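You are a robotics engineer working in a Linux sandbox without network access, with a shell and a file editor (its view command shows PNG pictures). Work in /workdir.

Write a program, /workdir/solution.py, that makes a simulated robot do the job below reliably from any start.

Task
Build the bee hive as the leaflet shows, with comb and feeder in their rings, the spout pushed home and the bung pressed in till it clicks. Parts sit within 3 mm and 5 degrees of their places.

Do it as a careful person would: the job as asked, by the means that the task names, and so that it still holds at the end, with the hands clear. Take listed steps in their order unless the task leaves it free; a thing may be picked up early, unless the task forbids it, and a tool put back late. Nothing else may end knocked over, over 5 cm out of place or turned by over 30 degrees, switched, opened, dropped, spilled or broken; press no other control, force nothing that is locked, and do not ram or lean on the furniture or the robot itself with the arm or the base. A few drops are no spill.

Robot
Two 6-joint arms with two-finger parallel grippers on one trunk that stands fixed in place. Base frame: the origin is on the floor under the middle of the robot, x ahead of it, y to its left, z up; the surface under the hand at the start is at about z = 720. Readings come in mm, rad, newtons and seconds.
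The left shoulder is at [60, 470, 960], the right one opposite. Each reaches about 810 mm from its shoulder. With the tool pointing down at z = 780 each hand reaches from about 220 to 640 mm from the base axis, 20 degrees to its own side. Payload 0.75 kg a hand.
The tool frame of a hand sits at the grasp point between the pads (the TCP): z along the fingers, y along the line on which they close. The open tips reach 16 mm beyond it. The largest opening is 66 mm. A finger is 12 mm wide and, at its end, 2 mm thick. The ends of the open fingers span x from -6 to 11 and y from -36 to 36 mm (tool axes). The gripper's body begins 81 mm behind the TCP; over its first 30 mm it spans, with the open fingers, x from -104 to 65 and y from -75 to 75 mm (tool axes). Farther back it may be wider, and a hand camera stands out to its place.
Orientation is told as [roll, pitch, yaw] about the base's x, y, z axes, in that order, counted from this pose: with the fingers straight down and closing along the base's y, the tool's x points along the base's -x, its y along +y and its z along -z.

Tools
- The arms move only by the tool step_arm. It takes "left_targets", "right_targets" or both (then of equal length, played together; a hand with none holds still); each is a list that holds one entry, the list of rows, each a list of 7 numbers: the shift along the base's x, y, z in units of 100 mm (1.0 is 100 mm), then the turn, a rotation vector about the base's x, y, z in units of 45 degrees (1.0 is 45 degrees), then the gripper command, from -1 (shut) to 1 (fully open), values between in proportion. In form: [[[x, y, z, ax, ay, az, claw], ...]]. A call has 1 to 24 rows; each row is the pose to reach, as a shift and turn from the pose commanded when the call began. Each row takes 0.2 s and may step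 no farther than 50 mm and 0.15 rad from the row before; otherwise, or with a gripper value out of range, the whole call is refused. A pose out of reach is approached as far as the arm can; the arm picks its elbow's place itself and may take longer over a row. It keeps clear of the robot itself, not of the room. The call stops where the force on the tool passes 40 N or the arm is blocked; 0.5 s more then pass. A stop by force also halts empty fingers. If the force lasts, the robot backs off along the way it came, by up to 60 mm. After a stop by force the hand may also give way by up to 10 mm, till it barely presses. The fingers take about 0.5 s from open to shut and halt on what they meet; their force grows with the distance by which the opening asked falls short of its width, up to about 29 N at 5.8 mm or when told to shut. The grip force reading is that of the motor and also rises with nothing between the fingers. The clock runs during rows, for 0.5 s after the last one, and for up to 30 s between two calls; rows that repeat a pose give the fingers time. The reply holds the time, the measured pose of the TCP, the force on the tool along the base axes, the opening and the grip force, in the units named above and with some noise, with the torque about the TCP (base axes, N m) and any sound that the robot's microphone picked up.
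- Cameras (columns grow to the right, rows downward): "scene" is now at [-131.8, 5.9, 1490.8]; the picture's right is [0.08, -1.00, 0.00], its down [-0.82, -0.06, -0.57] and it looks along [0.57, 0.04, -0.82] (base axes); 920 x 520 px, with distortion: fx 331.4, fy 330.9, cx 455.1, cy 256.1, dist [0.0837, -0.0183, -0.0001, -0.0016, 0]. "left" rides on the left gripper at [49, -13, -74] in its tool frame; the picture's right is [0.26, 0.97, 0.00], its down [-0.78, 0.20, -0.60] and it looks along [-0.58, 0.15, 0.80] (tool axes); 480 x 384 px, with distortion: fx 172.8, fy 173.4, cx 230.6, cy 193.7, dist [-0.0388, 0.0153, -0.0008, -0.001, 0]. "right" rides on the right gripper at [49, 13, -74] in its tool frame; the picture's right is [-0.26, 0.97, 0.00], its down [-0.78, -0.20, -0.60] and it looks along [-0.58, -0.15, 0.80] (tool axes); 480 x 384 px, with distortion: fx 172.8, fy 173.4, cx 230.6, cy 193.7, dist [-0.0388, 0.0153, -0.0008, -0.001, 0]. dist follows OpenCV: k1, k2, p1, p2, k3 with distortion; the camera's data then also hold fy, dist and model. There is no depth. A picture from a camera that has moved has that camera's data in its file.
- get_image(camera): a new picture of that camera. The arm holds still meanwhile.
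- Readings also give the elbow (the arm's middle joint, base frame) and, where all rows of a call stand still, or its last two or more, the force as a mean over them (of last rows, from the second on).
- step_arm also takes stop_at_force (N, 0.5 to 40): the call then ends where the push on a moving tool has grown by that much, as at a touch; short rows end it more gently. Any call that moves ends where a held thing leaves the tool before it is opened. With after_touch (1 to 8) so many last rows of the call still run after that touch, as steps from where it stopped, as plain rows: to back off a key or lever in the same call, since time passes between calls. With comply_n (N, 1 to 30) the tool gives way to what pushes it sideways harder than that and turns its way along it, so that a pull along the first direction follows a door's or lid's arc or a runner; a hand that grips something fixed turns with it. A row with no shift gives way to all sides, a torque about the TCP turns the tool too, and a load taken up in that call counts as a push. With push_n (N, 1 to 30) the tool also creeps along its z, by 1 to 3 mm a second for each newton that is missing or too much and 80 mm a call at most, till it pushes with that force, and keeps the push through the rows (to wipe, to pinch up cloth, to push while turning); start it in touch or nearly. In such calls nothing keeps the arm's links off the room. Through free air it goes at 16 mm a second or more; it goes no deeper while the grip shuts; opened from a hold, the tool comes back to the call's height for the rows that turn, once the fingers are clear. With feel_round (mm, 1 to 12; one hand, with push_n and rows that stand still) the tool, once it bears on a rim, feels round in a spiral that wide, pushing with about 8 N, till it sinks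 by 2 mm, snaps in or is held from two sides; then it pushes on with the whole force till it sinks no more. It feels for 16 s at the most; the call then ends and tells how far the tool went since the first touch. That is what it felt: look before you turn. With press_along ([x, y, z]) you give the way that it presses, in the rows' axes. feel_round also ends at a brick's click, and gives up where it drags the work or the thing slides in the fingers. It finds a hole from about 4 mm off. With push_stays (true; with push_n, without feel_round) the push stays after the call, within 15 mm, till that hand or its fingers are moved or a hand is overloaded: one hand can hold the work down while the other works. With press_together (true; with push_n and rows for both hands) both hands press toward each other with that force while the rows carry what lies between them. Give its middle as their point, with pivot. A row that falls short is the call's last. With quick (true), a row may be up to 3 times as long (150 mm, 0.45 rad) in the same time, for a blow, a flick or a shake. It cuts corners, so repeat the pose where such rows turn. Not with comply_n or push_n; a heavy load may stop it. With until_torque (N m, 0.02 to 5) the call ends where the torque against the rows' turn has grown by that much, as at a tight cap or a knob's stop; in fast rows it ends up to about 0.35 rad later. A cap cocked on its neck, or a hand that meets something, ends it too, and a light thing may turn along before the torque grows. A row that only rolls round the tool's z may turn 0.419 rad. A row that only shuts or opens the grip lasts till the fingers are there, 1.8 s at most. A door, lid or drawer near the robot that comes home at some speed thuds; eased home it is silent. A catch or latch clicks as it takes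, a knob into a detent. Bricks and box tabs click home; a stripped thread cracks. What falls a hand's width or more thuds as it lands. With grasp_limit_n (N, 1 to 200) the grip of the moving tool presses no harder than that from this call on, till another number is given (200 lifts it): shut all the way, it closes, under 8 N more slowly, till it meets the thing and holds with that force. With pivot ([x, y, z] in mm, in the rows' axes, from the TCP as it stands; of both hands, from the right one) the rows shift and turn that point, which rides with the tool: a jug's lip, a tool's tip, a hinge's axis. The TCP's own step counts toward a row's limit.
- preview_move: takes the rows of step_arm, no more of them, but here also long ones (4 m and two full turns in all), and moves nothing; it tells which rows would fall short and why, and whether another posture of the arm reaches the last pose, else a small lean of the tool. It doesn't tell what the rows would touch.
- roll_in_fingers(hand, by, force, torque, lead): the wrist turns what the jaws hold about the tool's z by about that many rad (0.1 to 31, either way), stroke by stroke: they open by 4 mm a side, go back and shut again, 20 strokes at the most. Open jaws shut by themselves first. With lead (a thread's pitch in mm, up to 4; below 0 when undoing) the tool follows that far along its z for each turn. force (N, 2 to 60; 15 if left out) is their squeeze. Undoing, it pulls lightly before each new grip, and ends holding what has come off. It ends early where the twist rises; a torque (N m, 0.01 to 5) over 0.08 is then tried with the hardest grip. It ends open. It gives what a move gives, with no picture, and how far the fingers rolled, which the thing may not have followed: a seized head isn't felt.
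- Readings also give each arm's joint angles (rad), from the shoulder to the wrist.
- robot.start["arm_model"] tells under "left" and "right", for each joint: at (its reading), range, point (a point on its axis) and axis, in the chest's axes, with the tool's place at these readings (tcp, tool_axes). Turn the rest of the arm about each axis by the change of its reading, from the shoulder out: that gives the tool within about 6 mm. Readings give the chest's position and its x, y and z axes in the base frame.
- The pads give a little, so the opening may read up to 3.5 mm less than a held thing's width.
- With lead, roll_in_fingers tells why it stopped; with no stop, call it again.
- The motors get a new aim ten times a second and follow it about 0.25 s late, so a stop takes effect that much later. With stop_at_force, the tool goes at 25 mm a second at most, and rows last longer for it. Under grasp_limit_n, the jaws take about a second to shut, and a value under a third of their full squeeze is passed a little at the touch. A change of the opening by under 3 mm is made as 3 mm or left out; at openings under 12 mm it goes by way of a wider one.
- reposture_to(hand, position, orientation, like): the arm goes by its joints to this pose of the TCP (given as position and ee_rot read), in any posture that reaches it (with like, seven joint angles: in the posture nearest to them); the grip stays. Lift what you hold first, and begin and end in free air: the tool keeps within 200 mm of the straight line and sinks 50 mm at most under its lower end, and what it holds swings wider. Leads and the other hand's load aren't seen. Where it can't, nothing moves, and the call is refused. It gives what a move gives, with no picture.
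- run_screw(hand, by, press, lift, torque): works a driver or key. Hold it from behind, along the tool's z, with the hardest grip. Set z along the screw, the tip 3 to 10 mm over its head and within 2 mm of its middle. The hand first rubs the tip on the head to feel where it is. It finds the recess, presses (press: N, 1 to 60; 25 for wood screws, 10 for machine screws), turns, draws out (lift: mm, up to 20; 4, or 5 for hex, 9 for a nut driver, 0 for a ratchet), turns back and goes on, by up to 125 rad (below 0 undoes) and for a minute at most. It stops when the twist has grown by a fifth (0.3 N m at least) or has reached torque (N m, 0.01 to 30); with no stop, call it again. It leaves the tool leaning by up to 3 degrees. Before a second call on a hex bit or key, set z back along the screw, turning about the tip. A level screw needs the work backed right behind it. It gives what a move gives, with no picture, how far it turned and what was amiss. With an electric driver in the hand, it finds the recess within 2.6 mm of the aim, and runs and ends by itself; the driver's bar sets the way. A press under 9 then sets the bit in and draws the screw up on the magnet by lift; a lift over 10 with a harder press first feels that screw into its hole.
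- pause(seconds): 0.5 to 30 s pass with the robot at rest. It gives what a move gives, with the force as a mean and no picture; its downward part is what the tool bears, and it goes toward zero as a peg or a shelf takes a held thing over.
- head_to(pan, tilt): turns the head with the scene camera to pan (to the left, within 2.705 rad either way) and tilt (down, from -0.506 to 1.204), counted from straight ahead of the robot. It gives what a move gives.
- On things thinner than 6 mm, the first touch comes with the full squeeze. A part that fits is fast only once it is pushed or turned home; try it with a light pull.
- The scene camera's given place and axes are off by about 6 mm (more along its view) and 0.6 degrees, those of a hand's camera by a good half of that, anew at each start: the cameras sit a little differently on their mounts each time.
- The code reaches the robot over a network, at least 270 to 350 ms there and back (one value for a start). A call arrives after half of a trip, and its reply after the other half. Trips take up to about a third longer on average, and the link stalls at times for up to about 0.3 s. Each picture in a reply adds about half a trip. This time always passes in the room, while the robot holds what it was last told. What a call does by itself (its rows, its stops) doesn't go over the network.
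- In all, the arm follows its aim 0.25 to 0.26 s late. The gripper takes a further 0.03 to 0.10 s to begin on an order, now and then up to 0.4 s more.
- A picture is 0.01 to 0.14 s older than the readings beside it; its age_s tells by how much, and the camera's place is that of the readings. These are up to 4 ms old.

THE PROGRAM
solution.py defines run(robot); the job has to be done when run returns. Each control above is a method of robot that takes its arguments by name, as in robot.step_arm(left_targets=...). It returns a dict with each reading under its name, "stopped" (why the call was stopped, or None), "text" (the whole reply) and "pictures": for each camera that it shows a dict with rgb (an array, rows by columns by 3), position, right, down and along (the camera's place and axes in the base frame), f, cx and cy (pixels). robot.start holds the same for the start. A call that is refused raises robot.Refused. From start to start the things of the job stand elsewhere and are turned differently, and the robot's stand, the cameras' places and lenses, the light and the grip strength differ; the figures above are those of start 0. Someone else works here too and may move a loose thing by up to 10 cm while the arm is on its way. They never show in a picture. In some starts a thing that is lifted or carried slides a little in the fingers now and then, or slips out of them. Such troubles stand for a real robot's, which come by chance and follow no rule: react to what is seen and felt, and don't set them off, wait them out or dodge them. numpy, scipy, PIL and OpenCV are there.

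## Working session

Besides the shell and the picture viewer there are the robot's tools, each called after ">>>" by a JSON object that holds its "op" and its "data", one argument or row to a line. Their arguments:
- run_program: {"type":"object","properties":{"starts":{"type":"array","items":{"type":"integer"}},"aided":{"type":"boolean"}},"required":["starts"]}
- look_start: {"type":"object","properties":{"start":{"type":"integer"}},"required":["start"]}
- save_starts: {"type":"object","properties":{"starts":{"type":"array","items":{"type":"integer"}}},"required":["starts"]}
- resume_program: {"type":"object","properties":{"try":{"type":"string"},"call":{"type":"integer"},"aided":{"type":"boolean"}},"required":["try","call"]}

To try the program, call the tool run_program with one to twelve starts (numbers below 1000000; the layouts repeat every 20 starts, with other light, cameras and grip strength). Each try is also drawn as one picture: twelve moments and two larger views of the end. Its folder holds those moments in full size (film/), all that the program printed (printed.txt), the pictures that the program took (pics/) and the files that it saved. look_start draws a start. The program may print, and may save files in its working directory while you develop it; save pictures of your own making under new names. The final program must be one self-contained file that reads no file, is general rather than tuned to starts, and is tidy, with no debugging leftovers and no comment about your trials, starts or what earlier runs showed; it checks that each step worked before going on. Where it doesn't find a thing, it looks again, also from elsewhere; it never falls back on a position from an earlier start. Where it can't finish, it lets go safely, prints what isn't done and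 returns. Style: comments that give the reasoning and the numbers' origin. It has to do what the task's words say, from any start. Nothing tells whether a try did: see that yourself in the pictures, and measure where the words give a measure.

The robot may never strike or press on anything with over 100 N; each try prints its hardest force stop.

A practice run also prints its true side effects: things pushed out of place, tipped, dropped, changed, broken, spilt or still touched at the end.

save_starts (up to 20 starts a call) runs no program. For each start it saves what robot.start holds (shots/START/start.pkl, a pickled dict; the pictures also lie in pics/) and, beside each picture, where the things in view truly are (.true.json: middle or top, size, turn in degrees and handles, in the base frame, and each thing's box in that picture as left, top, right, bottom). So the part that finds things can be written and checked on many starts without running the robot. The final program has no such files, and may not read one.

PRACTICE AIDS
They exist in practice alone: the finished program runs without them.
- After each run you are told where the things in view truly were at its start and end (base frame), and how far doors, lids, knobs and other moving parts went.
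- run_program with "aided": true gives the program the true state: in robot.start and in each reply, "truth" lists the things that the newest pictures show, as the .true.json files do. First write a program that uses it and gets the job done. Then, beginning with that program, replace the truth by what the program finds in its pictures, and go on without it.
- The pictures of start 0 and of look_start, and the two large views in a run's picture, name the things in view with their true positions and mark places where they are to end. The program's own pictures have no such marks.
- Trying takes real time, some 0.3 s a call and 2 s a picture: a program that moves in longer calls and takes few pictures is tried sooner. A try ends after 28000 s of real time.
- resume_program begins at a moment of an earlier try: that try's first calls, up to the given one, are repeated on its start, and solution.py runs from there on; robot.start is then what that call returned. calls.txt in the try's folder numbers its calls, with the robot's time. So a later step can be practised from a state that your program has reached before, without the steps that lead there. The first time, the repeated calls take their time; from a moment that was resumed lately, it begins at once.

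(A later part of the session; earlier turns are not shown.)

```bash
cd /workdir; for s in 54 57 58 66 73; do echo == $s; grep -E "SETBACK|STOPPED|CRASH|=== step" runs/028_start$s/notes.txt | cut -c1-200; done
```

```text
== 54
[6] === step 0 survey t=10 cpu=20
[37] === step 1 clear_site t=113 cpu=31
[69] === step 2 lay_floor t=192 cpu=43
[84] === step 3 ('comb',) t=231 cpu=47
[108] === step 4 ('blue frame',) t=285 cpu=56
[138] === step 5 ('spout',) t=358 cpu=63
[203] === step 6 ('green frame',) t=502 cpu=73
[227] === step 7 ('first yellow frame',) t=553 cpu=78
[255] === step 8 ('second yellow frame',) t=624 cpu=85
[279] === step 9 ('feeder',) t=676 cpu=91
[305] === step 10 ('lid',) t=737 cpu=98
[315] STOPPED stopped in row 7 (right hand): the held thing left the tool; the commanded pose is now the measured one
[315] SETBACK the right arm stopped in row 7 (right hand): the held thing left the tool; the commanded pose is now the measured one
[322] === step 10 ('lid',) t=779 cpu=101
[344] SETBACK the lid is nowhere to be seen
[345] === step 10 ('lid',) t=856 cpu=127
[367] SETBACK the lid is nowhere to be seen
[368] === step 10 ('lid',) t=931 cpu=151
[390] SETBACK the lid is nowhere to be seen
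[391] === step 10 ('lid',) t=1005 cpu=174
[413] SETBACK the lid is nowhere to be seen
[414] === step 10 ('lid',) t=1080 cpu=197
[436] SETBACK the lid is nowhere to be seen
== 57
[6] === step 0 survey t=10 cpu=19
[58] SETBACK the bung is nowhere to be seen
[60] === step 0 survey t=187 cpu=47
[94] === step 1 clear_site t=287 cpu=62
[96] SETBACK the bung is not where it was
[98] === step 1 clear_site t=304 cpu=69
[154] === step 2 lay_floor t=469 cpu=99
[172] === step 3 ('comb',) t=522 cpu=103
[199] === step 4 ('blue frame',) t=583 cpu=110
[227] === step 5 ('spout',) t=650 cpu=118
[292] === step 6 ('green frame',) t=800 cpu=128
[318] === step 7 ('first yellow frame',) t=853 cpu=133
[343] === step 8 ('second yellow frame',) t=906 cpu=140
[368] === step 9 ('feeder',) t=960 cpu=146
[394] === step 10 ('lid',) t=1016 cpu=152
[420] === step 11 ('bung',) t=1070 cpu=157
== 58
[6] === step 0 survey t=9 cpu=19
[37] === step 1 clear_site t=113 cpu=31
[38] === step 2 lay_floor t=113 cpu=33
[63] === step 3 ('comb',) t=171 cpu=39
[91] === step 4 ('blue frame',) t=230 cpu=46
[118] === step 5 ('spout',) t=296 cpu=53
[179] === step 6 ('green frame',) t=429 cpu=64
[186] SETBACK no clear way for the left arm
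[206] === step 7 ('first yellow frame',) t=492 cpu=70
[233] === step 8 ('second yellow frame',) t=552 cpu=76
[259] === step 9 ('feeder',) t=605 cpu=82
[261] SETBACK the feeder is not where it was
[263] === step 9 ('feeder',) t=614 cpu=84
[290] === step 10 ('lid',) t=673 cpu=91
[319] === step 11 ('bung',) t=729 cpu=96
== 66
[6] === step 0 survey t=10 cpu=17
[34] === step 1 clear_site t=112 cpu=38
[48] === step 2 lay_floor t=145 cpu=43
[72] === step 3 ('comb',) t=201 cpu=48
[95] === step 4 ('blue frame',) t=252 cpu=55
[125] === step 5 ('spout',) t=324 cpu=62
[187] === step 6 ('green frame',) t=463 cpu=73
[211] === step 7 ('first yellow frame',) t=516 cpu=78
[236] === step 8 ('second yellow frame',) t=570 cpu=84
[261] === step 9 ('feeder',) t=629 cpu=90
[285] === step 10 ('lid',) t=682 cpu=96
[309] === step 11 ('bung',) t=734 cpu=102
[320] STOPPED stopped in row 8 (right hand): the held thing left the tool; the commanded pose is now the measured one
[320] SETBACK the right arm stopped in row 8 (right hand): the held thing left the tool; the commanded pose is now the measured one
[326] === step 11 ('bung',) t=776 cpu=107
== 73
[6] === step 0 survey t=10 cpu=18
[36] === step 1 clear_site t=111 cpu=27
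[50] === step 2 lay_floor t=142 cpu=33
[63] === step 3 ('comb',) t=176 cpu=36
[88] === step 4 ('blue frame',) t=232 cpu=45
[116] === step 5 ('spout',) t=299 cpu=53
[177] SETBACK the spout is not to be seen in its place
[179] === step 5 ('spout',) t=439 cpu=67
[196] SETBACK the spout is not to be seen in its place
[198] === step 5 ('spout',) t=492 cpu=74
[214] SETBACK the spout is not to be seen in its place
[217] === step 5 ('spout',) t=542 cpu=76
[234] === step 6 ('green frame',) t=587 cpu=79
[261] === step 7 ('first yellow frame',) t=643 cpu=85
[287] === step 8 ('second yellow frame',) t=694 cpu=91
[314] === step 9 ('feeder',) t=755 cpu=98
[341] === step 10 ('lid',) t=812 cpu=105
[367] === step 11 ('bung',) t=864 cpu=111
```

View /workdir/runs/028_start54/film.png

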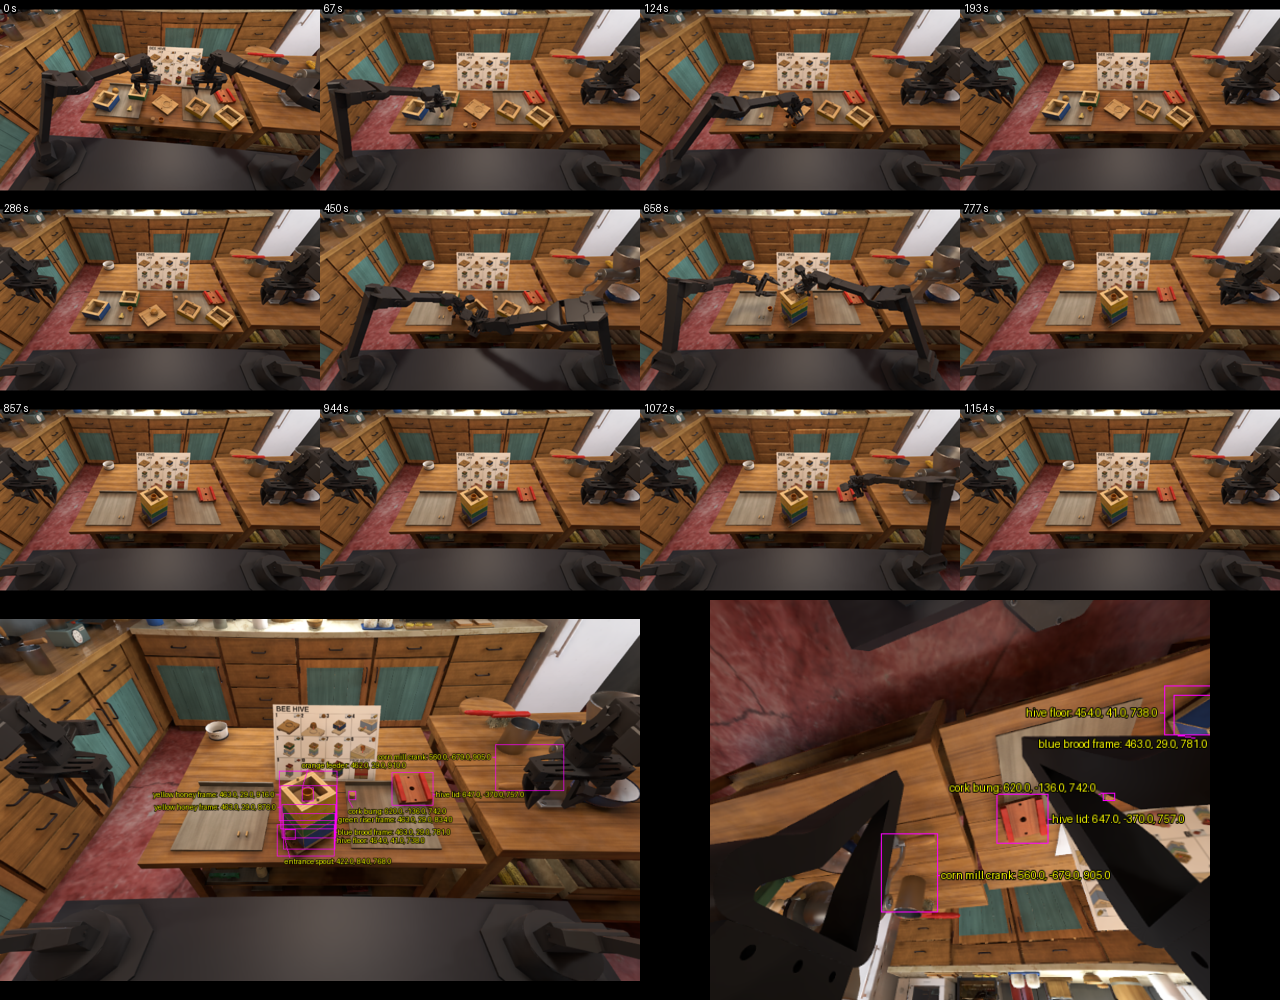

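```bash
cd /workdir/dev; ./n.sh 028_start54 305 346 all | cut -c1-220
```

```text
[305] === step 10 ('lid',) t=737 cpu=98
[305]   miss lid [-134.1 -464.  -204.2] 25.11
[305] plan lid right 0.32 G [ 3. 49. 34.] z [ 0.  0. -1.] goal [ 631. -420.  726.]
[305] plan lid right 2.65 G [-8. 49. 29.] z [ 0.77 -0.   -0.64] goal [463.  32. 931.]
[308]   track right lid ok met 0.45 sc 0.70 sh 0.73 chi 4 r [-0.2  0.2  1.3] [ 0.3  0.8 -0.5]
[309]   settle right True [ 0.6 -0.8 -0.4]
[310]   settle right True [ 0.8 -0.7 -0.2]
[311] grip right (0, 200) 17.50 32.50
[314]   track left second yellow frame ok met 0.51 sc 0.50 sh 0.83 chi 2 r [ 0.6  1.8 -0.3] [ 0.2 -0.2  0.3]
[314]   track left first yellow frame ok met 0.50 sc 0.19 sh 0.29 chi 5 r [-0.6 -0.5 -1.6] [ 0.3  0.  -0.1]
[314]   track left green frame ok met 0.68 sc 0.24 sh 0.31 chi 5 r [-0.  -1.3 -3.3] [-0.4 -1.3  0.2]
[315] STOPPED stopped in row 7 (right hand): the held thing left the tool; the commanded pose is now the measured one
[315] SETBACK the right arm stopped in row 7 (right hand): the held thing left the tool; the commanded pose is now the measured one
[316]   to_go lid [ -81.5 -450.5  -58.7]
[317] grip right (14.0,) 14.00 0.10
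[322] === step 10 ('lid',) t=779 cpu=101
[324]   track right lid FAIL met 0.19 sc 0.31 sh 0.98 chi -1
[324]   search right lid [(0.36, [656.0, -366.0, 724.0], 1), (0.32, [658.0, -366.0, 724.0], 1)]
[324]   track right lid FAIL met 0.49 sc 0.71 sh 0.96 chi -1
[324]   track right lid FAIL met 0.50 sc 0.71 sh 0.96 chi -1
[328]   track right lid FAIL met 0.19 sc 0.31 sh 0.98 chi -1
[328]   search right lid [(0.32, [654.0, -368.0, 724.0], 1), (0.28, [660.0, -369.0, 724.0], 1)]
[328]   track right lid FAIL met 0.36 sc 0.60 sh 0.98 chi -1
[328]   track right lid FAIL met 0.37 sc 0.60 sh 0.98 chi -1
[331]   search left lid [(0.07, [435.0, 545.0, 724.0], 1), (0.06, [624.0, 544.0, 724.0], 1)]
[333]   search left lid []
[336]   search right lid [(0.45, [663.0, -366.0, 724.0], 1), (0.45, [662.0, -367.0, 724.0], 1)]
[336]   track right lid FAIL met 0.35 sc 0.48 sh 0.89 chi -1
[336]   track right lid ok met 0.35 sc 0.49 sh 0.89 chi 2 r [ 0.6 -0.   2.5] [-0.2 -1.1  1.9]
[338]   track right lid FAIL met 0.17 sc 0.34 sh 1.00 chi -1
[338]   search right lid [(0.3, [656.0, -367.0, 724.0], 1), (0.25, [661.0, -366.0, 724.0], 1)]
[338]   track right lid FAIL met 0.46 sc 0.62 sh 0.99 chi -1
[338]   track right lid FAIL met 0.50 sc 0.62 sh 1.00 chi -1
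[341]   search right lid [(0.48, [663.0, -381.0, 724.0], 1), (0.48, [663.0, -379.0, 724.0], 1)]
[341]   track right lid ok met 0.41 sc 0.49 sh 0.89 chi 5 r [ 5.8 -4.7  5.2] [0.8 0.6 2.9]
[341]   track right lid ok met 0.40 sc 0.50 sh 0.89 chi 4 r [-6.2  4.1  5.4] [-0.8 -0.5 -1.1]
[343]   track right lid FAIL met 0.18 sc 0.33 sh 1.00 chi -1
[343]   search right lid [(0.34, [655.0, -366.0, 724.0], 1), (0.33, [655.0, -365.0, 724.0], 1)]
[343]   track right lid FAIL met 0.49 sc 0.68 sh 0.97 chi -1
[343]   track right lid FAIL met 0.45 sc 0.67 sh 0.98 chi -1
[344] SETBACK the lid is nowhere to be seen
[345] === step 10 ('lid',) t=856 cpu=127
```

```bash
cd /workdir; cat src/e_world.py
```

```text
# ---------------------------------------------------------------- the estimate

# The joints read wrong by an offset that stays, chiefly in the wrist (the 2 to 6
# degrees of the robot's data), and by a wobble that changes with posture and load.
OFFSET = np.array([1.2, 0.5, 0.5, 3.0, 2.5, 3.0]) * DEG
WOBBLE = np.array([0.03, 0.04, 0.04, 0.07, 0.07, 0.07]) * DEG
GOOD_FIT = 0.38     # share of edges met plus a quarter of the score; wood grain stays below it


class World:
    """A Kalman filter over a tree of frames: tools, cameras and parts.

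    Each frame but the tools has a parent (None is the base), a pose in it, and
    six states for a twist of that pose. A held part hangs on its tool, a built
    one on the floor, so a picture of any of them tells about all that it rides on.
    """

    def __init__(self):
        blocks = [f'{side} {kind}' for side in SIDES for kind in ('offset', 'wobble', 'camera')]
        blocks += ['scene camera', *SHAPES]
        self.slot = {name: slice(6 * i, 6 * i + 6) for i, name in enumerate(blocks)}
        self.P = np.zeros((6 * len(blocks),) * 2)
        self.parent, self.local, self.errors = {}, {}, {}
        self.q, self.opening = {}, {}
        for side in SIDES:
            for kind, sigma in (('offset', OFFSET), ('wobble', WOBBLE)):
                self.errors[f'{side} {kind}'] = np.zeros(6)
                self.loosen(f'{side} {kind}', np.diag(sigma ** 2))

    def parts(self):
        return [name for name in SHAPES if name in self.local]

    def error(self, side):
        return self.errors[f'{side} offset'] + self.errors[f'{side} wobble']

    def joints(self, side):
        return self.q[side] + self.error(side)

    def read(self, side, q):
        """Takes new joint readings. The wobble is renewed over some 0.3 rad of travel."""
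        keep = np.exp(-np.abs(q - self.q.get(side, q)).max() / 0.3)
        self.q[side], name = q, f'{side} wobble'
        self.errors[name] *= keep
        self.P[self.slot[name]] *= keep
        self.P[:, self.slot[name]] *= keep
        self.loosen(name, (1 - keep ** 2) * np.diag(WOBBLE ** 2))

    def locate(self, name):
        """A frame's pose, and its twist about the base's origin by each state."""
        if name is None or name in SIDES:
            T, J = np.eye(4), np.zeros((6, len(self.P)))
            if name:
                T = forward(name, self.joints(name))
                for kind in ('offset', 'wobble'):
                    J[:, self.slot[f'{name} {kind}']] = jacobian(name, self.joints(name))
            return T, J
        T, J = self.locate(self.parent[name])
        T = T @ self.local[name]
        J[:, self.slot[name]] += adjoint(T)
        return T, J

    def pose(self, name):
        return self.locate(name)[0]

    def relative(self, a, b):
        """The pose of b in a, and the twist of b in its own frame by each state."""
        (A, JA), (B, JB) = self.locate(a), self.locate(b)
        return inv(A) @ B, adjoint(inv(B)) @ (JB - JA)

    def doubt(self, a, b):
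        J = self.relative(a, b)[1]
        return J @ self.P @ J.T

    def loosen(self, name, covariance):
        self.P[self.slot[name], self.slot[name]] += covariance

    def put(self, name, parent, T, covariance):
        """Forgets what was known of a frame and starts it anew."""
        self.parent[name], self.local[name] = parent, T
        self.P[self.slot[name]] = self.P[:, self.slot[name]] = 0
        self.loosen(name, covariance)

    def forget(self, name):
        self.local.pop(name, None)
        self.parent.pop(name, None)

    def attach(self, name, parent, covariance):
        """Hangs a part on another frame, where it is now."""
        A = np.eye(len(self.P))
        self.local[name], A[self.slot[name]] = self.relative(parent, name)
        self.parent[name], self.P = parent, A @ self.P @ A.T
        self.loosen(name, covariance)

    def reframe(self, name, T):
        """Moves a part's frame by T within the part, which looks the same that way."""
        A = np.eye(len(self.P))
        A[self.slot[name], self.slot[name]] = adjoint(inv(T))
        self.local[name], self.P = self.local[name] @ T, A @ self.P @ A.T

    def pinch(self, name, side, G):
        """Hangs a part on a hand that has shut on it, aiming at the grasp G.

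        The flat pads centre the part and square it up. How it lies in their plane stays open.
        """
        self.attach(name, side, spread((0.5, 3, 0.5), (3, 1, 3), G @ PAD))
        fixed = [1, 3, 5]

        def measure():
            T, J = self.relative(name, side)
            return twist(inv(T) @ G)[fixed], J[fixed]

        self.update(measure, spread(0.5, (1.2, 0, 0.7))[fixed][:, fixed])

    def slip(self, name, amount):
        """Allows that a part has slid by so many mm: between the pads, or on what it lies on."""
        if self.parent[name] in SIDES:
            slide = spread((1, 0.15, 1), (0.5, 1.2, 0.2), inv(self.local[name]) @ PAD)
        else:
            slide = spread((1, 1, 0), (0, 0, 0.5), inv(self.rest(name)))
        self.loosen(name, amount ** 2 * slide)

    def update(self, measure, R, gate=np.inf):
        """Takes in measure() = (residual, its Jacobian), unless it is too unlikely."""
        total = np.zeros(len(self.P))
        for _ in range(3):
            residual, H = measure()
            innovation = residual + H @ total
            weight = np.linalg.inv(H @ self.P @ H.T + R)
            if not total.any() and innovation @ weight @ innovation > gate:
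                return False
            K = self.P @ H.T @ weight
            step = K @ innovation - total
            total += step
            for name in self.errors:
                self.errors[name] += step[self.slot[name]]
            for name in self.local:
                self.local[name] = self.local[name] @ nudge(step[self.slot[name]])
        A = np.eye(len(self.P)) - K @ H
        self.P = A @ self.P @ A.T + K @ R @ K.T
        return True

    def rest(self, name):
        """The way of resting that a part's pose is nearest to."""
        upright = self.pose(name)[2, 2]
        return min(SHAPES[name].rests, key=lambda rest: abs(rest[2, 2] - upright))

    def footprint(self, name):
        return self.pose(name) @ inv(self.rest(name))

    def area(self):
        """Corners of the table's top as far as the leaflet. The boards lie about its middle."""
        if not all(board in self.local for board in BOARDS):
            return np.array([270.0, -680]), np.array([720.0, 680])
        middle = np.mean([self.pose(board)[:2, 3] for board in BOARDS], 0)
        return middle - (205, 540), middle + (215, 540)

    def ground(self, name, T):
        """The height of the table or board under a part at T; None if that is not sure."""
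        if name in BOARDS:
            return TABLE_Z
        points = apply(T, np.vstack([SHAPES[name].centre, SHAPES[name].skin]))
        for board in BOARDS:
            if board not in self.local:
                return None
            inside = (150, 155) - np.abs(apply(inv(self.pose(board)), points)[:, :2])
            if inside[0].min() > 10:
                return TABLE_Z + BOARD_H
            if inside.min(1).max() > -5:
                return None
        return TABLE_Z

    def aloft(self, name):
        """Whether a part is on something higher than a board."""
        return self.footprint(name)[2, 3] > TABLE_Z + 2 * BOARD_H + 2

    def stand(self, name):
        """Takes in that a loose part stands level on the table or on a board, if it can be so."""
        if SHAPES[name].round and lying(self.pose(name)):
            self.reframe(name, turn(Z, heading(self.pose(name)[2, :3])))
        if self.aloft(name):
            return
        height, sigma = self.ground(name, self.pose(name)), np.array([0.2, 0.15 * DEG, 0.15 * DEG])
        if height is None:
            height, sigma = TABLE_Z + BOARD_H / 2, np.array([3, 4 * DEG, 4 * DEG])
        elif self.rest(name) is not SHAPES[name].rests[0]:      # a tapered part lies at a slant
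            sigma = np.array([1, 6 * DEG, 6 * DEG])

        def measure():
            F, J = self.footprint(name), self.locate(name)[1]
            rise = np.r_[Z, np.cross(F[:3, 3], Z)] @ J
            return np.r_[height - F[2, 3], np.cross(F[:3, 2], Z)[:2]], np.vstack([rise, J[3:5]])

        self.update(measure, np.diag(sigma ** 2), gate=30)

    def groups(self, leave_out=()):
        """Groups for Solids of all parts and arms but the named ones."""
        groups = [(self.pose(name), SHAPES[name].solids)
                  for name in self.parts() if name not in leave_out]
        for side in SIDES:
            if side not in leave_out:
                groups += arm_solids(side, self.joints(side), self.opening[side])
        return groups

    def sight(self, picture, name):
        view = inv(self.pose(f'{picture.camera} camera'))
        # A board lies under the other parts, and a misplaced one would hide their feet.
        groups = self.groups((name, *BOARDS))
        blockers = Solids([(view @ T, rows) for T, rows in groups])
        return Sight(picture, SHAPES.get(name, FINGERTIPS), blockers)

    def score(self, picture, name):
        """How well a picture bears out a part's pose. A half-hidden round part fits any corner."""
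        sight, T = self.sight(picture, name), self.relative(f'{picture.camera} camera', name)[0]
        return sight.match(T, 1)[0] * (sight.edges(T)[1] if sight.shape.round else 1)

    def track(self, picture, name, untwin=False):
        """Fits a part near its expected pose and takes that in; tells whether it could.

        Given a hand's name it fits the open fingertips, which places that hand's camera.
        """
        camera, sight = f'{picture.camera} camera', self.sight(picture, name)
        shape = sight.shape
        T, doubt = self.relative(camera, name)[0], self.doubt(camera, name)
        centre = apply(T, shape.centre)
        about = adjoint(shift(*-shape.centre))
        sigma = np.sqrt((about @ doubt @ about.T).diagonal())
        reach = 3 * sigma[:3].max() * picture.K[0, 0] / norm(centre)
        starts = [T] + (sight.hunt(T, doubt + spread(0.1, 0.1), int(min(reach, 45))) if reach > 3 else [])

        def merit(fit):
            x = twist(inv(T) @ fit[0])
            surprise = x @ np.linalg.solve(doubt + spread(0.5, 0.5), x)
            return fit[3] * min(1, 3 * sight.edges(fit[0])[1]) - 0.002 * surprise

        T, information, pull, met = max((sight.fit(U, 4 * doubt + spread(0.5, 0.5)) for U in starts), key=merit)
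        rows, share = sight.edges(T)
        if len(rows) < 15 or (share < 0.2 and reach > 12):
            return False
        # Few edges and a wide hunt both make a chance fit likelier.
        needed = GOOD_FIT + max(0, 4 / len(rows) - 0.06) + 0.04 * (reach > 12 and not shape.round)
        if met + 0.25 * sight.match(T, 0)[0] < needed:
            return False
        if untwin:
            T, information, pull = self.untwin(sight, name, T, information, pull)
        R = np.linalg.inv(information + np.linalg.inv(spread(200, 200)))
        pull = R @ pull

        def measure():
            expected, J = self.relative(camera, name)
            return twist(inv(expected) @ T) + pull, J

        # However many edges there are, blur and shading shift them all by a part of
        # a pixel. That much doubt stays across the view, and in proportion along it.
        bias = (0.15 if picture.camera in SIDES else 0.4) * norm(centre) / picture.K[0, 0]
        # The shape's own errors add to it, and in a partial view no errors cancel.
        bias = np.hypot(bias, shape.blur) / min(1, 2 * share)
        depth = np.r_[T[:3, :3].T @ centre, 0 * Z] * bias / shape.radius
        R += np.outer(depth, depth) + spread(bias, (1 + shape.round) * bias / shape.radius / DEG,
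                                             shift(*rows[:, :3].mean(0)))
        if name in SIDES:       # the fingertips' own outline is known no better than this
            R += spread(0.4, 0.3)
        return self.update(measure, R, gate=35)

    def follow(self, picture, names, slider, amounts):
        """Tracks parts that ride on the slider. While none fits, it allows for ever more of a slide."""
        P = self.P.copy()
        for amount in amounts:
            self.slip(slider, amount)
            if any([self.track(picture, name) for name in names]):
                return True
        self.P = P
        return False

    def untwin(self, sight, name, T, information, pull):
        """Turns a part round if its pegs or its entrance show better that way."""
        shape = SHAPES[name]
        twins = [shift(*shape.centre) @ turn(Z, angle) @ shift(*-shape.centre) for angle in shape.twins]
        support, twin = max(((sight.support(T @ twin), twin) for twin in twins),
                            key=first, default=(-np.inf, None))
        if support < sight.support(T) + 2:
            return T, information, pull
        self.reframe(name, twin)
        return sight.fit(T @ twin, spread(3, 3), (2, 1.5))[:3]

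    def scan(self, picture, name, rest, height, circles, under=()):
        """Looks for a part resting so at this height, within the circles (middle, radius).

        Gives pairs of a score and a pose, the best first. Only the parts under it may overlap it.
        """
        shape, sight = SHAPES[name], self.sight(picture, name)
        camera = self.pose(f'{picture.camera} camera')
        view, middle = inv(camera), apply(rest, shape.centre)
        taken = [(inv(self.pose(other)), SHAPES[other]) for other in self.parts()
                 if other not in (name, *under) and (other in BOARDS) == (name in BOARDS)]
        low, high = self.area()
        yaws = range(0, 360, 20) if lying(rest) else shape.yaws

        def placed(spot, yaw):
            return shift(*spot[:2], height) @ turn(Z, yaw) @ shift(*-middle[:2], 0) @ rest

        def within(spot, margin=0):
            return all(norm(spot[:2] - point[:2]) < radius + margin for point, radius in circles)

        def attempt(spot, yaw, reach):
            score, T = sight.match(view @ placed(spot, yaw), reach)
            ray = camera[:3, :3] @ apply(T, shape.centre)
            spot = camera[:3, 3] + ray * (height + middle[2] - camera[2, 3]) / ray[2]
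            gaps = [norm(np.maximum(np.abs(apply(into, spot) - other.centre) - other.half, 0))
                    for into, other in taken]
            free = min(gaps, default=np.inf) > 0.5 * shape.radius
            return score * (free and within(spot) and (low < spot[:2]).all() and (spot[:2] < high).all()), spot, yaw

        # Within a tile of a ninth of the camera's height the perspective hardly
        # changes, so there the part's picture can simply be shifted about.
        tile = max(20, (camera[2, 3] - height) / 9)
        found = []
        for spot in grid(*map(np.arange, low, high + tile / 2, (tile, tile)), [height + middle[2]]):
            seen = apply(view, spot)
            if not within(spot, tile) or not picture.within(picture.pixels(seen)) or seen[2] < 0.5 * norm(seen):
                continue
            reach = int(min(0.65 * tile * picture.K[0, 0] / seen[2], 30))
            if sight.evidence(view @ placed(spot, yaws[0]), reach)[1].max() > 0.25:
                found.append(max((attempt(spot, yaw, reach) for yaw in yaws), key=first))
        found.sort(key=first, reverse=True)
        steps = (-5, -2.5, 0, 2.5, 5) if len(yaws) > 1 else (0,)
        results = []
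        for _, spot, yaw in found[:8]:
            _, spot, yaw = max((attempt(spot, yaw + step, 4) for step in steps), key=first)
            score, spot, yaw = max((attempt(spot, yaw + twin, 1) for twin in (0, *shape.twins)), key=first)
            results.append((score, placed(spot, yaw)))
        return sorted(results, key=first, reverse=True)

    def search(self, picture, name, circles=(), fallen=False):
        """Like scan(), on the table. A fallen part may rest in any way, and on other parts."""
        rests, places = SHAPES[name].rests, [(TABLE_Z + (name not in BOARDS) * BOARD_H / 2, circles)]
        hive = [part for part in self.parts() if part == 'floor' or self.parent[part] not in (None, *SIDES)]
        for other in set(self.parts()) - {name}:
            point = self.pose(other)[:3, 3]
            places += [(point[2] + level, [*circles, (point, 80)], hive if other in hive else [other])
                       for level in SHAPES[other].levels]
        if not fallen:
            return self.scan(picture, name, rests[0], *places[0])
        others, finds = Solids(self.groups((name, *BOARDS))), []
        for rest, place in itertools.product(rests, places):
            finds += [(score, T) for score, T in self.scan(picture, name, rest, *place)
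                      if others.distance(apply(T, SHAPES[name].skin)).min() > -6][:2]
        return sorted(finds, key=first, reverse=True)
```

```bash
cd /workdir; cat src/b_shapes.py src/c_vision.py
```

```text
# ---------------------------------------------------------------- the kit
# Sizes are those of the kit, measured from close-up pictures. A part's origin
# is the middle of its underside; x runs from peg to peg and -y is the front.

HALF, INNER = 62.5, 44.5            # a frame's outer and inner half width
PEG_X, PEG_R, PEG_H = 53.5, 4.0, 11.0
FLOOR_H, LID_H, BOARD_H = 26.0, 16.0, 8.0
HOLE_Z = 22.4                       # the entrance, over the blue frame's underside
SPOUT_SHANK, SPOUT_LENGTH = 16.0, 44.0
BUNG_SHANK, BUNG_H = 12.0, 28.0


def line(a, b, facing=(0, 0, 0), step=5.0):
    """Rows of (point, tangent, the side from which alone the edge shows)."""
    a, b = np.array(a, float), np.array(b, float)
    n = max(2, round(norm(b - a) / step))
    share = np.linspace(0, 1, n + 2)[1:-1, None]
    return np.c_[a + share * (b - a), np.tile(np.r_[unit(b - a), facing], (n, 1))]


def circle(x, y, z, r, facing=(0, 0, 0)):
    a = np.linspace(0, 2 * np.pi, int(np.clip(3 * r, 10, 30)), endpoint=False)
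    return np.c_[x + r * np.cos(a), y + r * np.sin(a), z + 0 * a,
                 -np.sin(a), np.cos(a), 0 * a, np.tile(facing, (len(a), 1))]


def ring_edges(inner, outer, z0, z1):
    """A low ring: its foot shows outside on the near side, inside on the far side."""
    rows = [circle(0, 0, z1, inner), circle(0, 0, z1, outer)]
    for r, sign in ((inner, -1), (outer, 1)):
        rows.append(circle(0, 0, z0, r))
        rows[-1][:, 6:] = sign * unit(rows[-1][:, :3] * (1, 1, 0)) - 0.3 * Z
    return rows


def moved(T, rows):
    """Moves rows of a point followed by directions."""
    turned = rows[:, 3:].reshape(len(rows), -1, 3) @ T[:3, :3].T
    return np.c_[apply(T, rows[:, :3]), turned.reshape(len(rows), -1)]


def box_edges(solid, step=7.0):
    centre, half = np.array(solid[:3]), np.array(solid[3:6])
    corners = [np.array(c) for c in itertools.product((-1, 1), repeat=3)]
    return np.vstack([line(centre + a * half, centre + b * half, step=step)
                      for a, b in itertools.combinations(corners, 2) if (a != b).sum() == 1])


def grid(xs, ys, zs):
    return np.array(list(itertools.product(xs, ys, zs)), float)


def spots(points, facing):
    """Rows of (point, normal) at which a surface's colour is looked up."""
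    return np.c_[points, np.broadcast_to(facing, points.shape)]


def ring_spots(r, z, facing=None):
    a = np.arange(12) * np.pi / 6
    out = np.c_[np.cos(a), np.sin(a), 0 * a]
    return spots(r * out + z * Z, out if facing is None else facing)


class Shape:
    """What a part fills and what it looks like.

    cones are (x, y, r0, z0, r1, z1): their outlines depend on the viewpoint.
    colours are pairs of a colour's name and spots() of that colour.
    yaws are the turns that a search has to try, twins the further turns after
    which the part looks nearly the same, rests its poses over its footprint (the
    usual one first), levels the heights at which other parts can lie on it, and
    blur the mm by which its edges may differ from these.
    """

    def __init__(self, solids, edges, colours, cones=(), yaws=(0,), twins=(),
                 rests=(np.eye(4),), levels=(), blur=0.25):
        self.solids, self.edges, self.cones = solids, np.vstack(edges), cones
        self.yaws, self.twins, self.rests, self.levels, self.blur = yaws, twins, rests, levels, blur
        self.spots = np.vstack([points for _, points in colours])
        self.spot_colours = np.concatenate(
            [[list(COLOURS).index(name)] * len(points) for name, points in colours])
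        self.body = Solids([(np.eye(4), solids)])
        self.skin = np.vstack([self.edges[::2, :3], self.spots[:, :3]])
        low, high = self.edges[:, :3].min(0), self.edges[:, :3].max(0)
        self.centre, self.half = (low + high) / 2, (high - low) / 2
        self.radius = self.half.max()
        self.round = all(solid[6] for solid in solids)

    def outline(self, eye):
        """Rows of (point, tangent) of the edges that show from the eye."""
        edges = self.edges
        rows = [edges[((eye - edges[:, :3]) * edges[:, 6:]).sum(1) >= 0, :6]]
        for x, y, r0, z0, r1, z1 in self.cones:
            slope = (r1 - r0) / (z1 - z0)
            cos = (r0 + slope * (eye[2] - z0)) / (np.hypot(eye[0] - x, eye[1] - y) + 1e-9)
            if abs(cos) < 1:
                rise = np.linspace(0, z1 - z0, round((z1 - z0) / 3) + 2)[1:-1, None]
                for a in np.arctan2(eye[1] - y, eye[0] - x) + np.arccos(cos) * np.array([-1, 1]):
                    out = np.array([np.cos(a), np.sin(a), 0])
                    along = Z + slope * out
                    rows.append(np.c_[(x, y, z0) + r0 * out + rise * along,
                                      np.tile(unit(along), (len(rise), 1))])
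        rows = np.vstack(rows)
        return rows[~self.body.hide(rows[:, :3], eye)]


def pegs(z):
    """Solids, edges and cones of the two pegs, whose tops are chamfered."""
    xs, neck = (-PEG_X, PEG_X), z + PEG_H - 1.4
    return ([post(x, 0, PEG_R, z, neck) for x in xs] + [post(x, 0, 2.6, neck, z + PEG_H) for x in xs],
            [circle(x, 0, height, PEG_R) for x in xs for height in (z, neck)],
            [(x, 0, PEG_R, z, PEG_R, neck) for x in xs])


def frame_shape(paint, h, inside=()):
    solids, edges, cones = pegs(h)
    solids += [box(s * INNER, s * HALF, -HALF, HALF, 0, h) for s in (-1, 1)]
    solids += [box(-HALF, HALF, s * INNER, s * HALF, 0, h) for s in (-1, 1)]
    edges += list(inside)
    colours = []
    # The paint stops 1.5 mm short of the wood's edges and stands 0.3 mm proud.
    # Where a painted face shows, the paint's rim is the clearer edge, except at
    # a corner that stands against the background.
    x, y, z0, z1 = HALF - 1.2, -HALF - 0.3, 1.4, h - 1.7
    for angle in (0, 90, 180, 270):
        side = [line((-x, y, z1), (x, y, z1), -Y),
                line((-HALF, -HALF, h), (HALF, -HALF, h), Y),
                line((-INNER, -INNER, h), (INNER, -INNER, h))]
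        for s in (-1, 1):
            side += [line((s * x, y, z0), (s * x, y, z1), s * X),
                     line((s * HALF, -HALF, 0), (s * HALF, -HALF, h), -s * X),
                     line((s * 9, y, z0), (s * x, y, z0), -Y)]
        if paint == 'blue' and angle == 0:
            # The entrance lies in a bare patch, 21 wide and 32.4 high.
            side += [line((s * 10.6, y, z0), (s * 10.6, y, 32.4), -Y, 4) for s in (-1, 1)]
            side += [line((-10.6, y, 32.4), (10.6, y, 32.4), -Y, 4),
                     moved(shift(0, -HALF, HOLE_Z) @ turn(X, 90), circle(0, 0, 0, 7.4, Z))]
        T = turn(Z, angle)
        edges.append(moved(T, np.vstack(side)))
        face = grid((-50, -35, -20, 20, 35, 50), [y], (0.3 * h, 0.7 * h))
        colours += [(paint, moved(T, spots(face, -Y))),
                    ('wood', moved(T, spots(grid((-30, 30), [-PEG_X], [h]), Z)))]
    if paint == 'blue':
        return Shape(solids, edges, colours, cones, range(0, 90, 9), (90, 180, 270), levels=[h + 5])
    solids.append(box(-INNER, INNER, -INNER, INNER, 0, 5))
    return Shape(solids, edges, colours, cones, range(0, 90, 9), (90,), levels=[5, h + 5])


def floor_shape():
    """The origin is under the ring; the landing board adds 30 mm in front."""
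    solids, edges, cones = pegs(FLOOR_H)
    plate = box(-HALF, HALF, -HALF - 30, HALF, 14, FLOOR_H)
    solids += [plate, box(-HALF + 6, HALF - 6, -HALF - 25, HALF - 5, 0, 14)]
    edges += [box_edges(plate, 5)] + ring_edges(27, 31, FLOOR_H, FLOOR_H + 5)
    top = grid((-52, -38, 38, 52), (-65, -40, -15, 20, 50), [FLOOR_H])
    return Shape(solids, edges, [('wood', spots(top, Z))], cones, range(0, 180, 9), (180,),
                 levels=[FLOOR_H + 2])


def lid_shape():
    solids = [box(-HALF, HALF, -HALF, HALF, 0, LID_H)]
    solids += [box(-HALF, HALF, s * 41, s * 57.5, LID_H, 31.5) for s in (-1, 1)]
    edges = [box_edges(solid) for solid in solids]
    edges += [circle(0, 0, LID_H, 9.45)] + [circle(x, 0, LID_H, 4.5) for x in (-PEG_X, PEG_X)]
    xs = (-50, -30, 30, 50)
    colours = [('red', spots(grid(xs + (-10, 10), (-49, 49), [31.5]), Z)),
               ('pink', spots(grid(xs, (-18, 18), [LID_H]), Z))]
    return Shape(solids, edges, colours, yaws=range(0, 180, 9), levels=[LID_H])


def round_shape(colour, tiers, extra=(), slant=0, usually_lies=False, **more):
    """A turned part from its tiers (r0, z0, r1, z1).

    It may stand, be upturned, or lie with its x up and its axis dipping by the slant.
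    """
    edges = [circle(0, 0, z, r) for r, z in np.unique(np.reshape(tiers, (-1, 2)), axis=0)]
    faces = [ring_spots(max(r0, r1), z0 + (z1 - z0) * s)
             for r0, z0, r1, z1 in tiers for s in (0.3, 0.7)]
    (foot_r, foot, _, _), (_, _, top_r, top) = tiers[0], tiers[-1]
    faces += [ring_spots(0.6 * top_r, top, Z), ring_spots(0.6 * foot_r, foot, -Z)]
    tipped = turn(Y, -90 - slant) @ shift(0, 0, -(foot + top) / 2)
    rests = [np.eye(4), shift(0, 0, -apply(tipped, np.vstack(edges)[:, :3])[:, 2].min()) @ tipped,
             shift(0, 0, foot + top) @ turn(Y, 180)]
    solids = [post(0, 0, (r0 + r1) / 2, z0, z1) for r0, z0, r1, z1 in tiers]
    solids += [post(0, 0, above[0] - 1, below[3] - 1, above[1] + 1) for below, above in zip(tiers, tiers[1:])
               if above[1] > below[3]]
    return Shape(solids, edges + list(extra), [(colour, np.vstack(faces))],
                 [(0, 0, *tier) for tier in tiers], rests=rests[usually_lies:], **more)


def board_shape():
    """A parts board. Its rim, along +y, is on the far side from the robot."""
    solids = [box(-150, 150, -155, 155, 0, BOARD_H), box(-150, 150, 147, 155, 0, 30)]
    top = grid((-138, -70, 0, 70, 138), (-143, -70, 0, 60, 115), [BOARD_H])
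    return Shape(solids, [box_edges(solid, 16) for solid in solids],
                 [('grey', spots(top, Z))], yaws=range(-105, -74, 5))


def fingertips_shape():
    """The open fingers' outlines in the tool's frame, as the hands' cameras see them."""
    edges, dark = [], []
    for s in (-1, 1):
        a, b = np.array([8.65, s * 33.1, 16.05]), np.array([-1.5, s * 32.9, 15.7])
        edges += [line(a, b, step=1.3), line(a, a + (7.65, s * 14.45, -36), step=3),
                  line(b, b + (-6.25, s * 1.5, -20), step=2.5)]
        dark += [(3.5 + x * (3 + 0.2 * k), s * 33, 14 - k) for x in (-1, 1) for k in (0, 6, 12)]
    return Shape([box(0, 1, 0, 1, -200, -199)], edges, [('black', spots(np.array(dark), -Z))])


# A tint is (log green/red, log blue/red, log brightness). Each picture is shifted
# till the table has this one, which takes out the light and the camera's cast.
TABLE_TINT = np.array([-0.44, -0.99, 4.61])
# Mean and scatter of each material's hue (degrees), saturation and brightness.
COLOURS = {
    'grey': ((-114.5, 0.5, 4.75), (5, 0.1, 0.35)),
    'wood': ((-111, 0.78, 5.1), (2.5, 0.1, 0.2)),
    'blue': ((68, 0.7, 4.05), (14, 0.25, 0.4)),
    'green': ((-28, 0.43, 3.8), (24, 0.13, 0.35)),
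    'yellow': ((-103.8, 1.77, 4.1), (2, 0.25, 0.3)),
    'red': ((-128.8, 1.87, 4.53), (2.5, 0.3, 0.3)),
    'pink': ((-119.3, 1.21, 4.78), (1.5, 0.13, 0.2)),
    'wax': ((-109.7, 1.18, 4.5), (1.5, 0.2, 0.4)),
    'orange': ((-111, 2.1, 3.9), (2.5, 0.35, 0.4)),
    'cork': ((-113.2, 0.92, 4.65), (1.8, 0.14, 0.45)),
    'straw': ((-106.7, 0.85, 4.7), (1.8, 0.14, 0.45)),
    'black': ((0, 0.2, 3.3), (1000, 0.25, 0.6)),
}

HONEY_FRAME = frame_shape('yellow', 40, ring_edges(16.5, 20, 5, 9) + [
    line((-INNER, y, 5), (INNER, y, 5)) for y in (-34.5, 34.5)])
SHAPES = {
    'lid': lid_shape(),
    'blue frame': frame_shape('blue', 60),
    'green frame': frame_shape('green', 45, [circle(0, 0, 5, 30)]),
    'first yellow frame': HONEY_FRAME,
    'second yellow frame': HONEY_FRAME,
    'floor': floor_shape(),
    'first board': board_shape(),
    'second board': board_shape(),
    # The comb is four rounded discs, each 8 high.
    'comb': round_shape('wax', [(r, z + 2, r, z + 6) for r, z in ((25, 0), (24, 8), (22, 16), (18, 24))],
                        slant=18, blur=0.7),
    'feeder': round_shape('orange', [(15, 0, 17, 27.7)], [circle(0, 0, 27.7, 14.9)], slant=-4),
    # The spout's z runs from its nose to its mouth, and it rests on its side.
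    'spout': round_shape('straw', [(6.85, 0, 6.85, SPOUT_SHANK),
                                   (11, SPOUT_SHANK, 11, SPOUT_LENGTH)],
                         [circle(0, 0, SPOUT_LENGTH, 5.7)], usually_lies=True),
    'bung': round_shape('cork', [(7.6, 0, 9, 1.2), (9, 1.2, 9, BUNG_SHANK), (13.9, BUNG_SHANK, 13.9, BUNG_H - 0.5)]),
}
IN_CHOCKS = SHAPES['spout'].rests[0]
FINGERTIPS = fingertips_shape()
BOARDS = ('first board', 'second board')


# ---------------------------------------------------------------- pictures

DIRECTIONS = 12     # edge directions are told apart in steps of 15 degrees
HIDDEN = 0.15       # the evidence granted to an edge that is out of sight, about that of wood grain
BORDER = 60         # px of empty margin round the evidence maps


def geometric_mean(maps, reach):
    return np.prod(maps, 0) ** (1 / len(maps)) if maps else np.zeros((2 * reach + 1,) * 2)


class Picture:
    """A camera's picture and the evidence of edges and colours in it."""

    def __init__(self, camera, data):
        self.camera = camera
        self.rgb = np.asarray(data['rgb'], np.float32)
        self.size = np.array(self.rgb.shape[1::-1])
        self.K = np.array([[data['f'], 0, data['cx']], [0, data['fy'], data['cy']], [0, 0, 1]])
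        self.dist = np.array(data['dist'], float)
        u, _, v = np.linalg.svd(np.array([data['right'], data['down'], data['along']]).T)
        self.told = pose(u @ v, data['position'])
        self.maps = None

    def pixels(self, points):
        """Projects points of the camera's frame; those behind it land far outside."""
        xy = points[..., :2] / np.maximum(points[..., 2:], 1e-3)
        x, y = xy[..., 0], xy[..., 1]
        r2 = np.minimum(x * x + y * y, 3)
        k1, k2, p1, p2 = self.dist[:4]
        gain = 1 + k1 * r2 + k2 * r2 * r2
        bent = np.stack([x * gain + 2 * p1 * x * y + p2 * (r2 + 2 * x * x),
                         y * gain + 2 * p2 * x * y + p1 * (r2 + 2 * y * y)], -1)
        return bent * self.K.diagonal()[:2] + self.K[:2, 2]

    def ray(self, uv):
        xy = cv2.undistortPoints(np.reshape(uv, (1, 1, 2)).astype(float), self.K, self.dist)
        return unit(np.r_[xy.ravel(), 1])

    def within(self, uv):
        return ((uv > 3) & (uv < self.size - 4)).all(-1)

    def sample(self, uv):
        uv = uv.astype(np.float32)
        return cv2.remap(self.rgb, uv[..., 0], uv[..., 1], cv2.INTER_CUBIC,
                         borderMode=cv2.BORDER_REPLICATE)

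    def shades(self):
        """Hue, saturation and brightness of each pixel, balanced on the table."""
        log = np.log(cv2.GaussianBlur(self.rgb, (0, 0), 0.6) + 10)
        tints = np.dstack([log[..., 1] - log[..., 0], log[..., 2] - log[..., 0], log.mean(2)])
        table = grid(range(300, 720, 10), range(-600, 600, 10), [TABLE_Z])
        uv = self.pixels(apply(inv(self.told), table))
        u, v = uv[self.within(uv)].astype(int).T
        offsets, cast = tints[v, u] - TABLE_TINT, np.zeros(3)
        for _ in range(8):      # mean shift to the commonest tint near the table's
            weight = np.exp(-0.5 * (((offsets - cast) / (0.07, 0.15, 0.3)) ** 2).sum(1))
            cast = weight @ offsets / (weight.sum() + 5)
        a, b, brightness = np.moveaxis(tints - np.float32(cast), 2, 0)
        return np.degrees(np.arctan2(b, a)), np.hypot(a, b), brightness

    def prepare(self):
        """One map of 0 to 1 for each edge direction, then one for each colour."""
        log = cv2.GaussianBlur(np.log(self.rgb + 12), (0, 0), 0.9)
        gx, gy = cv2.Sobel(log, -1, 1, 0) / 8, cv2.Sobel(log, -1, 0, 1) / 8
        xx, xy, yy = (gx * gx).sum(2), (gx * gy).sum(2), (gy * gy).sum(2)
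        maps = []
        for a in np.arange(DIRECTIONS) * np.pi / DIRECTIONS:
            c, s = float(np.cos(a)), float(np.sin(a))
            across = np.maximum(xx * c * c + 2 * xy * c * s + yy * s * s, 0)
            edge = np.maximum(np.sqrt(across) - 1.5 * np.sqrt(np.abs(xx + yy - across)), 0)
            maps.append(cv2.GaussianBlur(edge / (edge + 0.05), (0, 0), 0.9))
        shades = self.shades()
        for mean, scatter in COLOURS.values():
            off = sum(((shade - m) / s) ** 2 for shade, m, s in zip(shades, mean, scatter))
            maps.append(1 / (1 + (off / 6) ** 2))
        self.maps = np.pad(np.array(maps), ((0, 0), (BORDER, BORDER), (BORDER, BORDER)))

    def edge_offsets(self, uv, normal, reach):
        """How far along each normal the likeliest edge lies, and its weight."""
        steps = np.arange(-reach - 1, reach + 1.01, 0.5)
        across = uv[:, None] + steps[:, None] * normal[:, None]
        along = (normal[:, ::-1] * (1, -1))[:, None]
        profile = sum(self.sample(across + k * along) for k in (-1, 0, 1)) / 3
        slope, steps = norm(profile[:, 2:] - profile[:, :-2]), steps[2:-2]
        before, middle, after = slope[:, :-2], slope[:, 1:-1], slope[:, 2:]
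        peaks = (middle >= before) & (middle > after) & (middle > 3)    # 3: the grain
        merit = peaks * np.sqrt(middle) * np.exp(-(steps / reach) ** 2)
        best = np.arange(len(uv)), merit.argmax(1)
        a, b, c = before[best], middle[best], after[best]
        offset = steps[best[1]] + 0.25 * (a - c) / np.minimum(a - 2 * b + c, -1e-6)
        return np.where(peaks[best], offset, 0), peaks[best] * b / (b + 8)


class Sight:
    """One shape in one picture. Poses are the part's, in the camera's frame."""

    def __init__(self, picture, shape, blockers):
        self.picture, self.shape, self.blockers = picture, shape, blockers

    def shows(self, T, points):
        seen = apply(T, points)
        return self.picture.within(self.picture.pixels(seen)) & ~self.blockers.hide(seen, 0 * Z)

    def edges(self, T):
        """The edges in view, and their share of those that the part turns to us."""
        rows = self.shape.outline(inv(T)[:3, 3])
        shown = self.shows(T, rows[:, :3])
        return rows[shown], shown.mean() if len(rows) else 0

    def project(self, T, rows):
        uv = self.picture.pixels(apply(T, rows[:, :3]))
        along = unit(self.picture.pixels(apply(T, rows[:, :3] + 0.2 * rows[:, 3:])) - uv)
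        return uv, along[:, ::-1] * (-1, 1)

    def evidence(self, T, reach):
        """Mean edge and colour evidence for all shifts of up to reach px."""
        shape, picture = self.shape, self.picture
        windows = sliding_window_view(picture.maps, (2 * reach + 1,) * 2, (1, 2))

        def mean(channel, uv, weight):
            u, v = (np.round(uv).astype(int) + BORDER - reach).T
            return np.tensordot(np.float32(weight / weight.sum()), windows[channel, v, u], 1)

        rows, share = self.edges(T)
        uv, normal = self.project(T, rows)
        direction = np.round(np.arctan2(normal[:, 1], normal[:, 0]) / np.pi * DIRECTIONS)
        direction = direction.astype(int) % DIRECTIONS
        # A round part's outline has to be there all round, or any corner would pass for it.
        u, v = (uv - picture.pixels(apply(T, shape.centre))).T
        sectors = [np.arctan2(v, u) // (np.pi / 4) == k for k in range(-4, 4)] if shape.round else [direction >= 0]
        edge = geometric_mean([mean(direction[these], uv[these], np.ones(these.sum())) if these.sum() > 1
                               else np.full(windows.shape[-2:], HIDDEN) for these in sectors], reach)
        # A few edges would match anything, so over half hidden counts against a pose.
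        edge *= min(1, 2 * share)
        eye, points = inv(T)[:3, 3], shape.spots[:, :3]
        facing = (unit(eye - points) * shape.spots[:, 3:]).sum(1) - 0.15
        shown = (facing > 0) & self.shows(T, points) & ~shape.body.hide(points, eye)
        # Likewise each colour that should show has to be there.
        groups = [(index, shown & (shape.spot_colours == index)) for index in np.unique(shape.spot_colours)]
        return edge, geometric_mean([mean(DIRECTIONS + index, picture.pixels(apply(T, points[these])), facing[these])
                                     for index, these in groups if facing[these].sum() > 1], reach)

    def match(self, T, reach):
        """The best shift of the pose across the picture, as (score, pose)."""
        edge, colour = self.evidence(T, reach)
        score = edge * (0.1 + colour)
        v, u = np.unravel_index(score.argmax(), score.shape)
        centre = apply(T, self.shape.centre)
        there = self.picture.ray(self.picture.pixels(centre) + (u - reach, v - reach))
        return score[v, u], pose(aligning(centre, there)) @ T

    def support(self, T):
        """Edges that are found speak for a pose, edges that are missing against it."""
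        return (self.evidence(T, 1)[0].max() - 0.25) * len(self.edges(T)[0])

    def hunt(self, T, doubt, reach):
        """The likeliest few poses within the doubt: random tries, ever closer round the best."""
        root, rng = np.linalg.cholesky(doubt), np.random.default_rng(0)
        centre, best = self.shape.centre, [T]
        for scale, reach in ((1, reach), (0.8, min(reach, 10)), (0.5, 5), (0.3, 3))[:2 + 2 * (reach > 8)]:
            tries = list(best)
            for seed in itertools.islice(itertools.cycle(best), 28):
                U = seed @ nudge(scale * root @ rng.standard_normal(6))
                tries.append(pose(aligning(apply(U, centre), apply(seed, centre))) @ U)
            best = [U for _, U in sorted((self.match(U, reach) for U in tries), key=first)[-4:]]
        return best

    def fit(self, T, doubt, reaches=(4, 3, 2, 1.5, 1.5)):
        """Fits the edges, starting at T; doubt is the covariance that ties the fit to T.

        Gives the pose, the information that the edges alone hold about a twist
        of it (matrix and vector), and the share of the edges that were met.
        """
        start, tie = T, np.linalg.inv(doubt)
        for reach in reaches:
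            rows, _ = self.edges(T)
            if len(rows) < 12:
                return T, np.zeros((6, 6)), np.zeros(6), 0
            points = rows[:, :3]
            uv, normal = self.project(T, rows)
            offset, strength = self.picture.edge_offsets(uv, normal, reach)
            slope = np.stack([((self.picture.pixels(apply(T, points + 0.1 * e)) - uv) * normal).sum(1)
                              for e in np.eye(3)], 1) / 0.1
            J = np.c_[slope, np.cross(points, slope)]
            J[:, 5] *= not self.shape.round
            back, x = twist(inv(T) @ start), np.zeros(6)
            for _ in range(4):
                # Neighbouring points err alike: all count as 30 points of 0.3 px.
                met = strength / (1 + ((offset - J @ x) / (0.35 * reach)) ** 2) ** 2
                weighted = J.T * met * min(1, 30 / len(rows)) / 0.3 ** 2
                x = np.linalg.solve(weighted @ J + tie, weighted @ offset + tie @ back)
            T = T @ nudge(x)
        return T, weighted @ J, weighted @ (offset - J @ x), met.mean()
```

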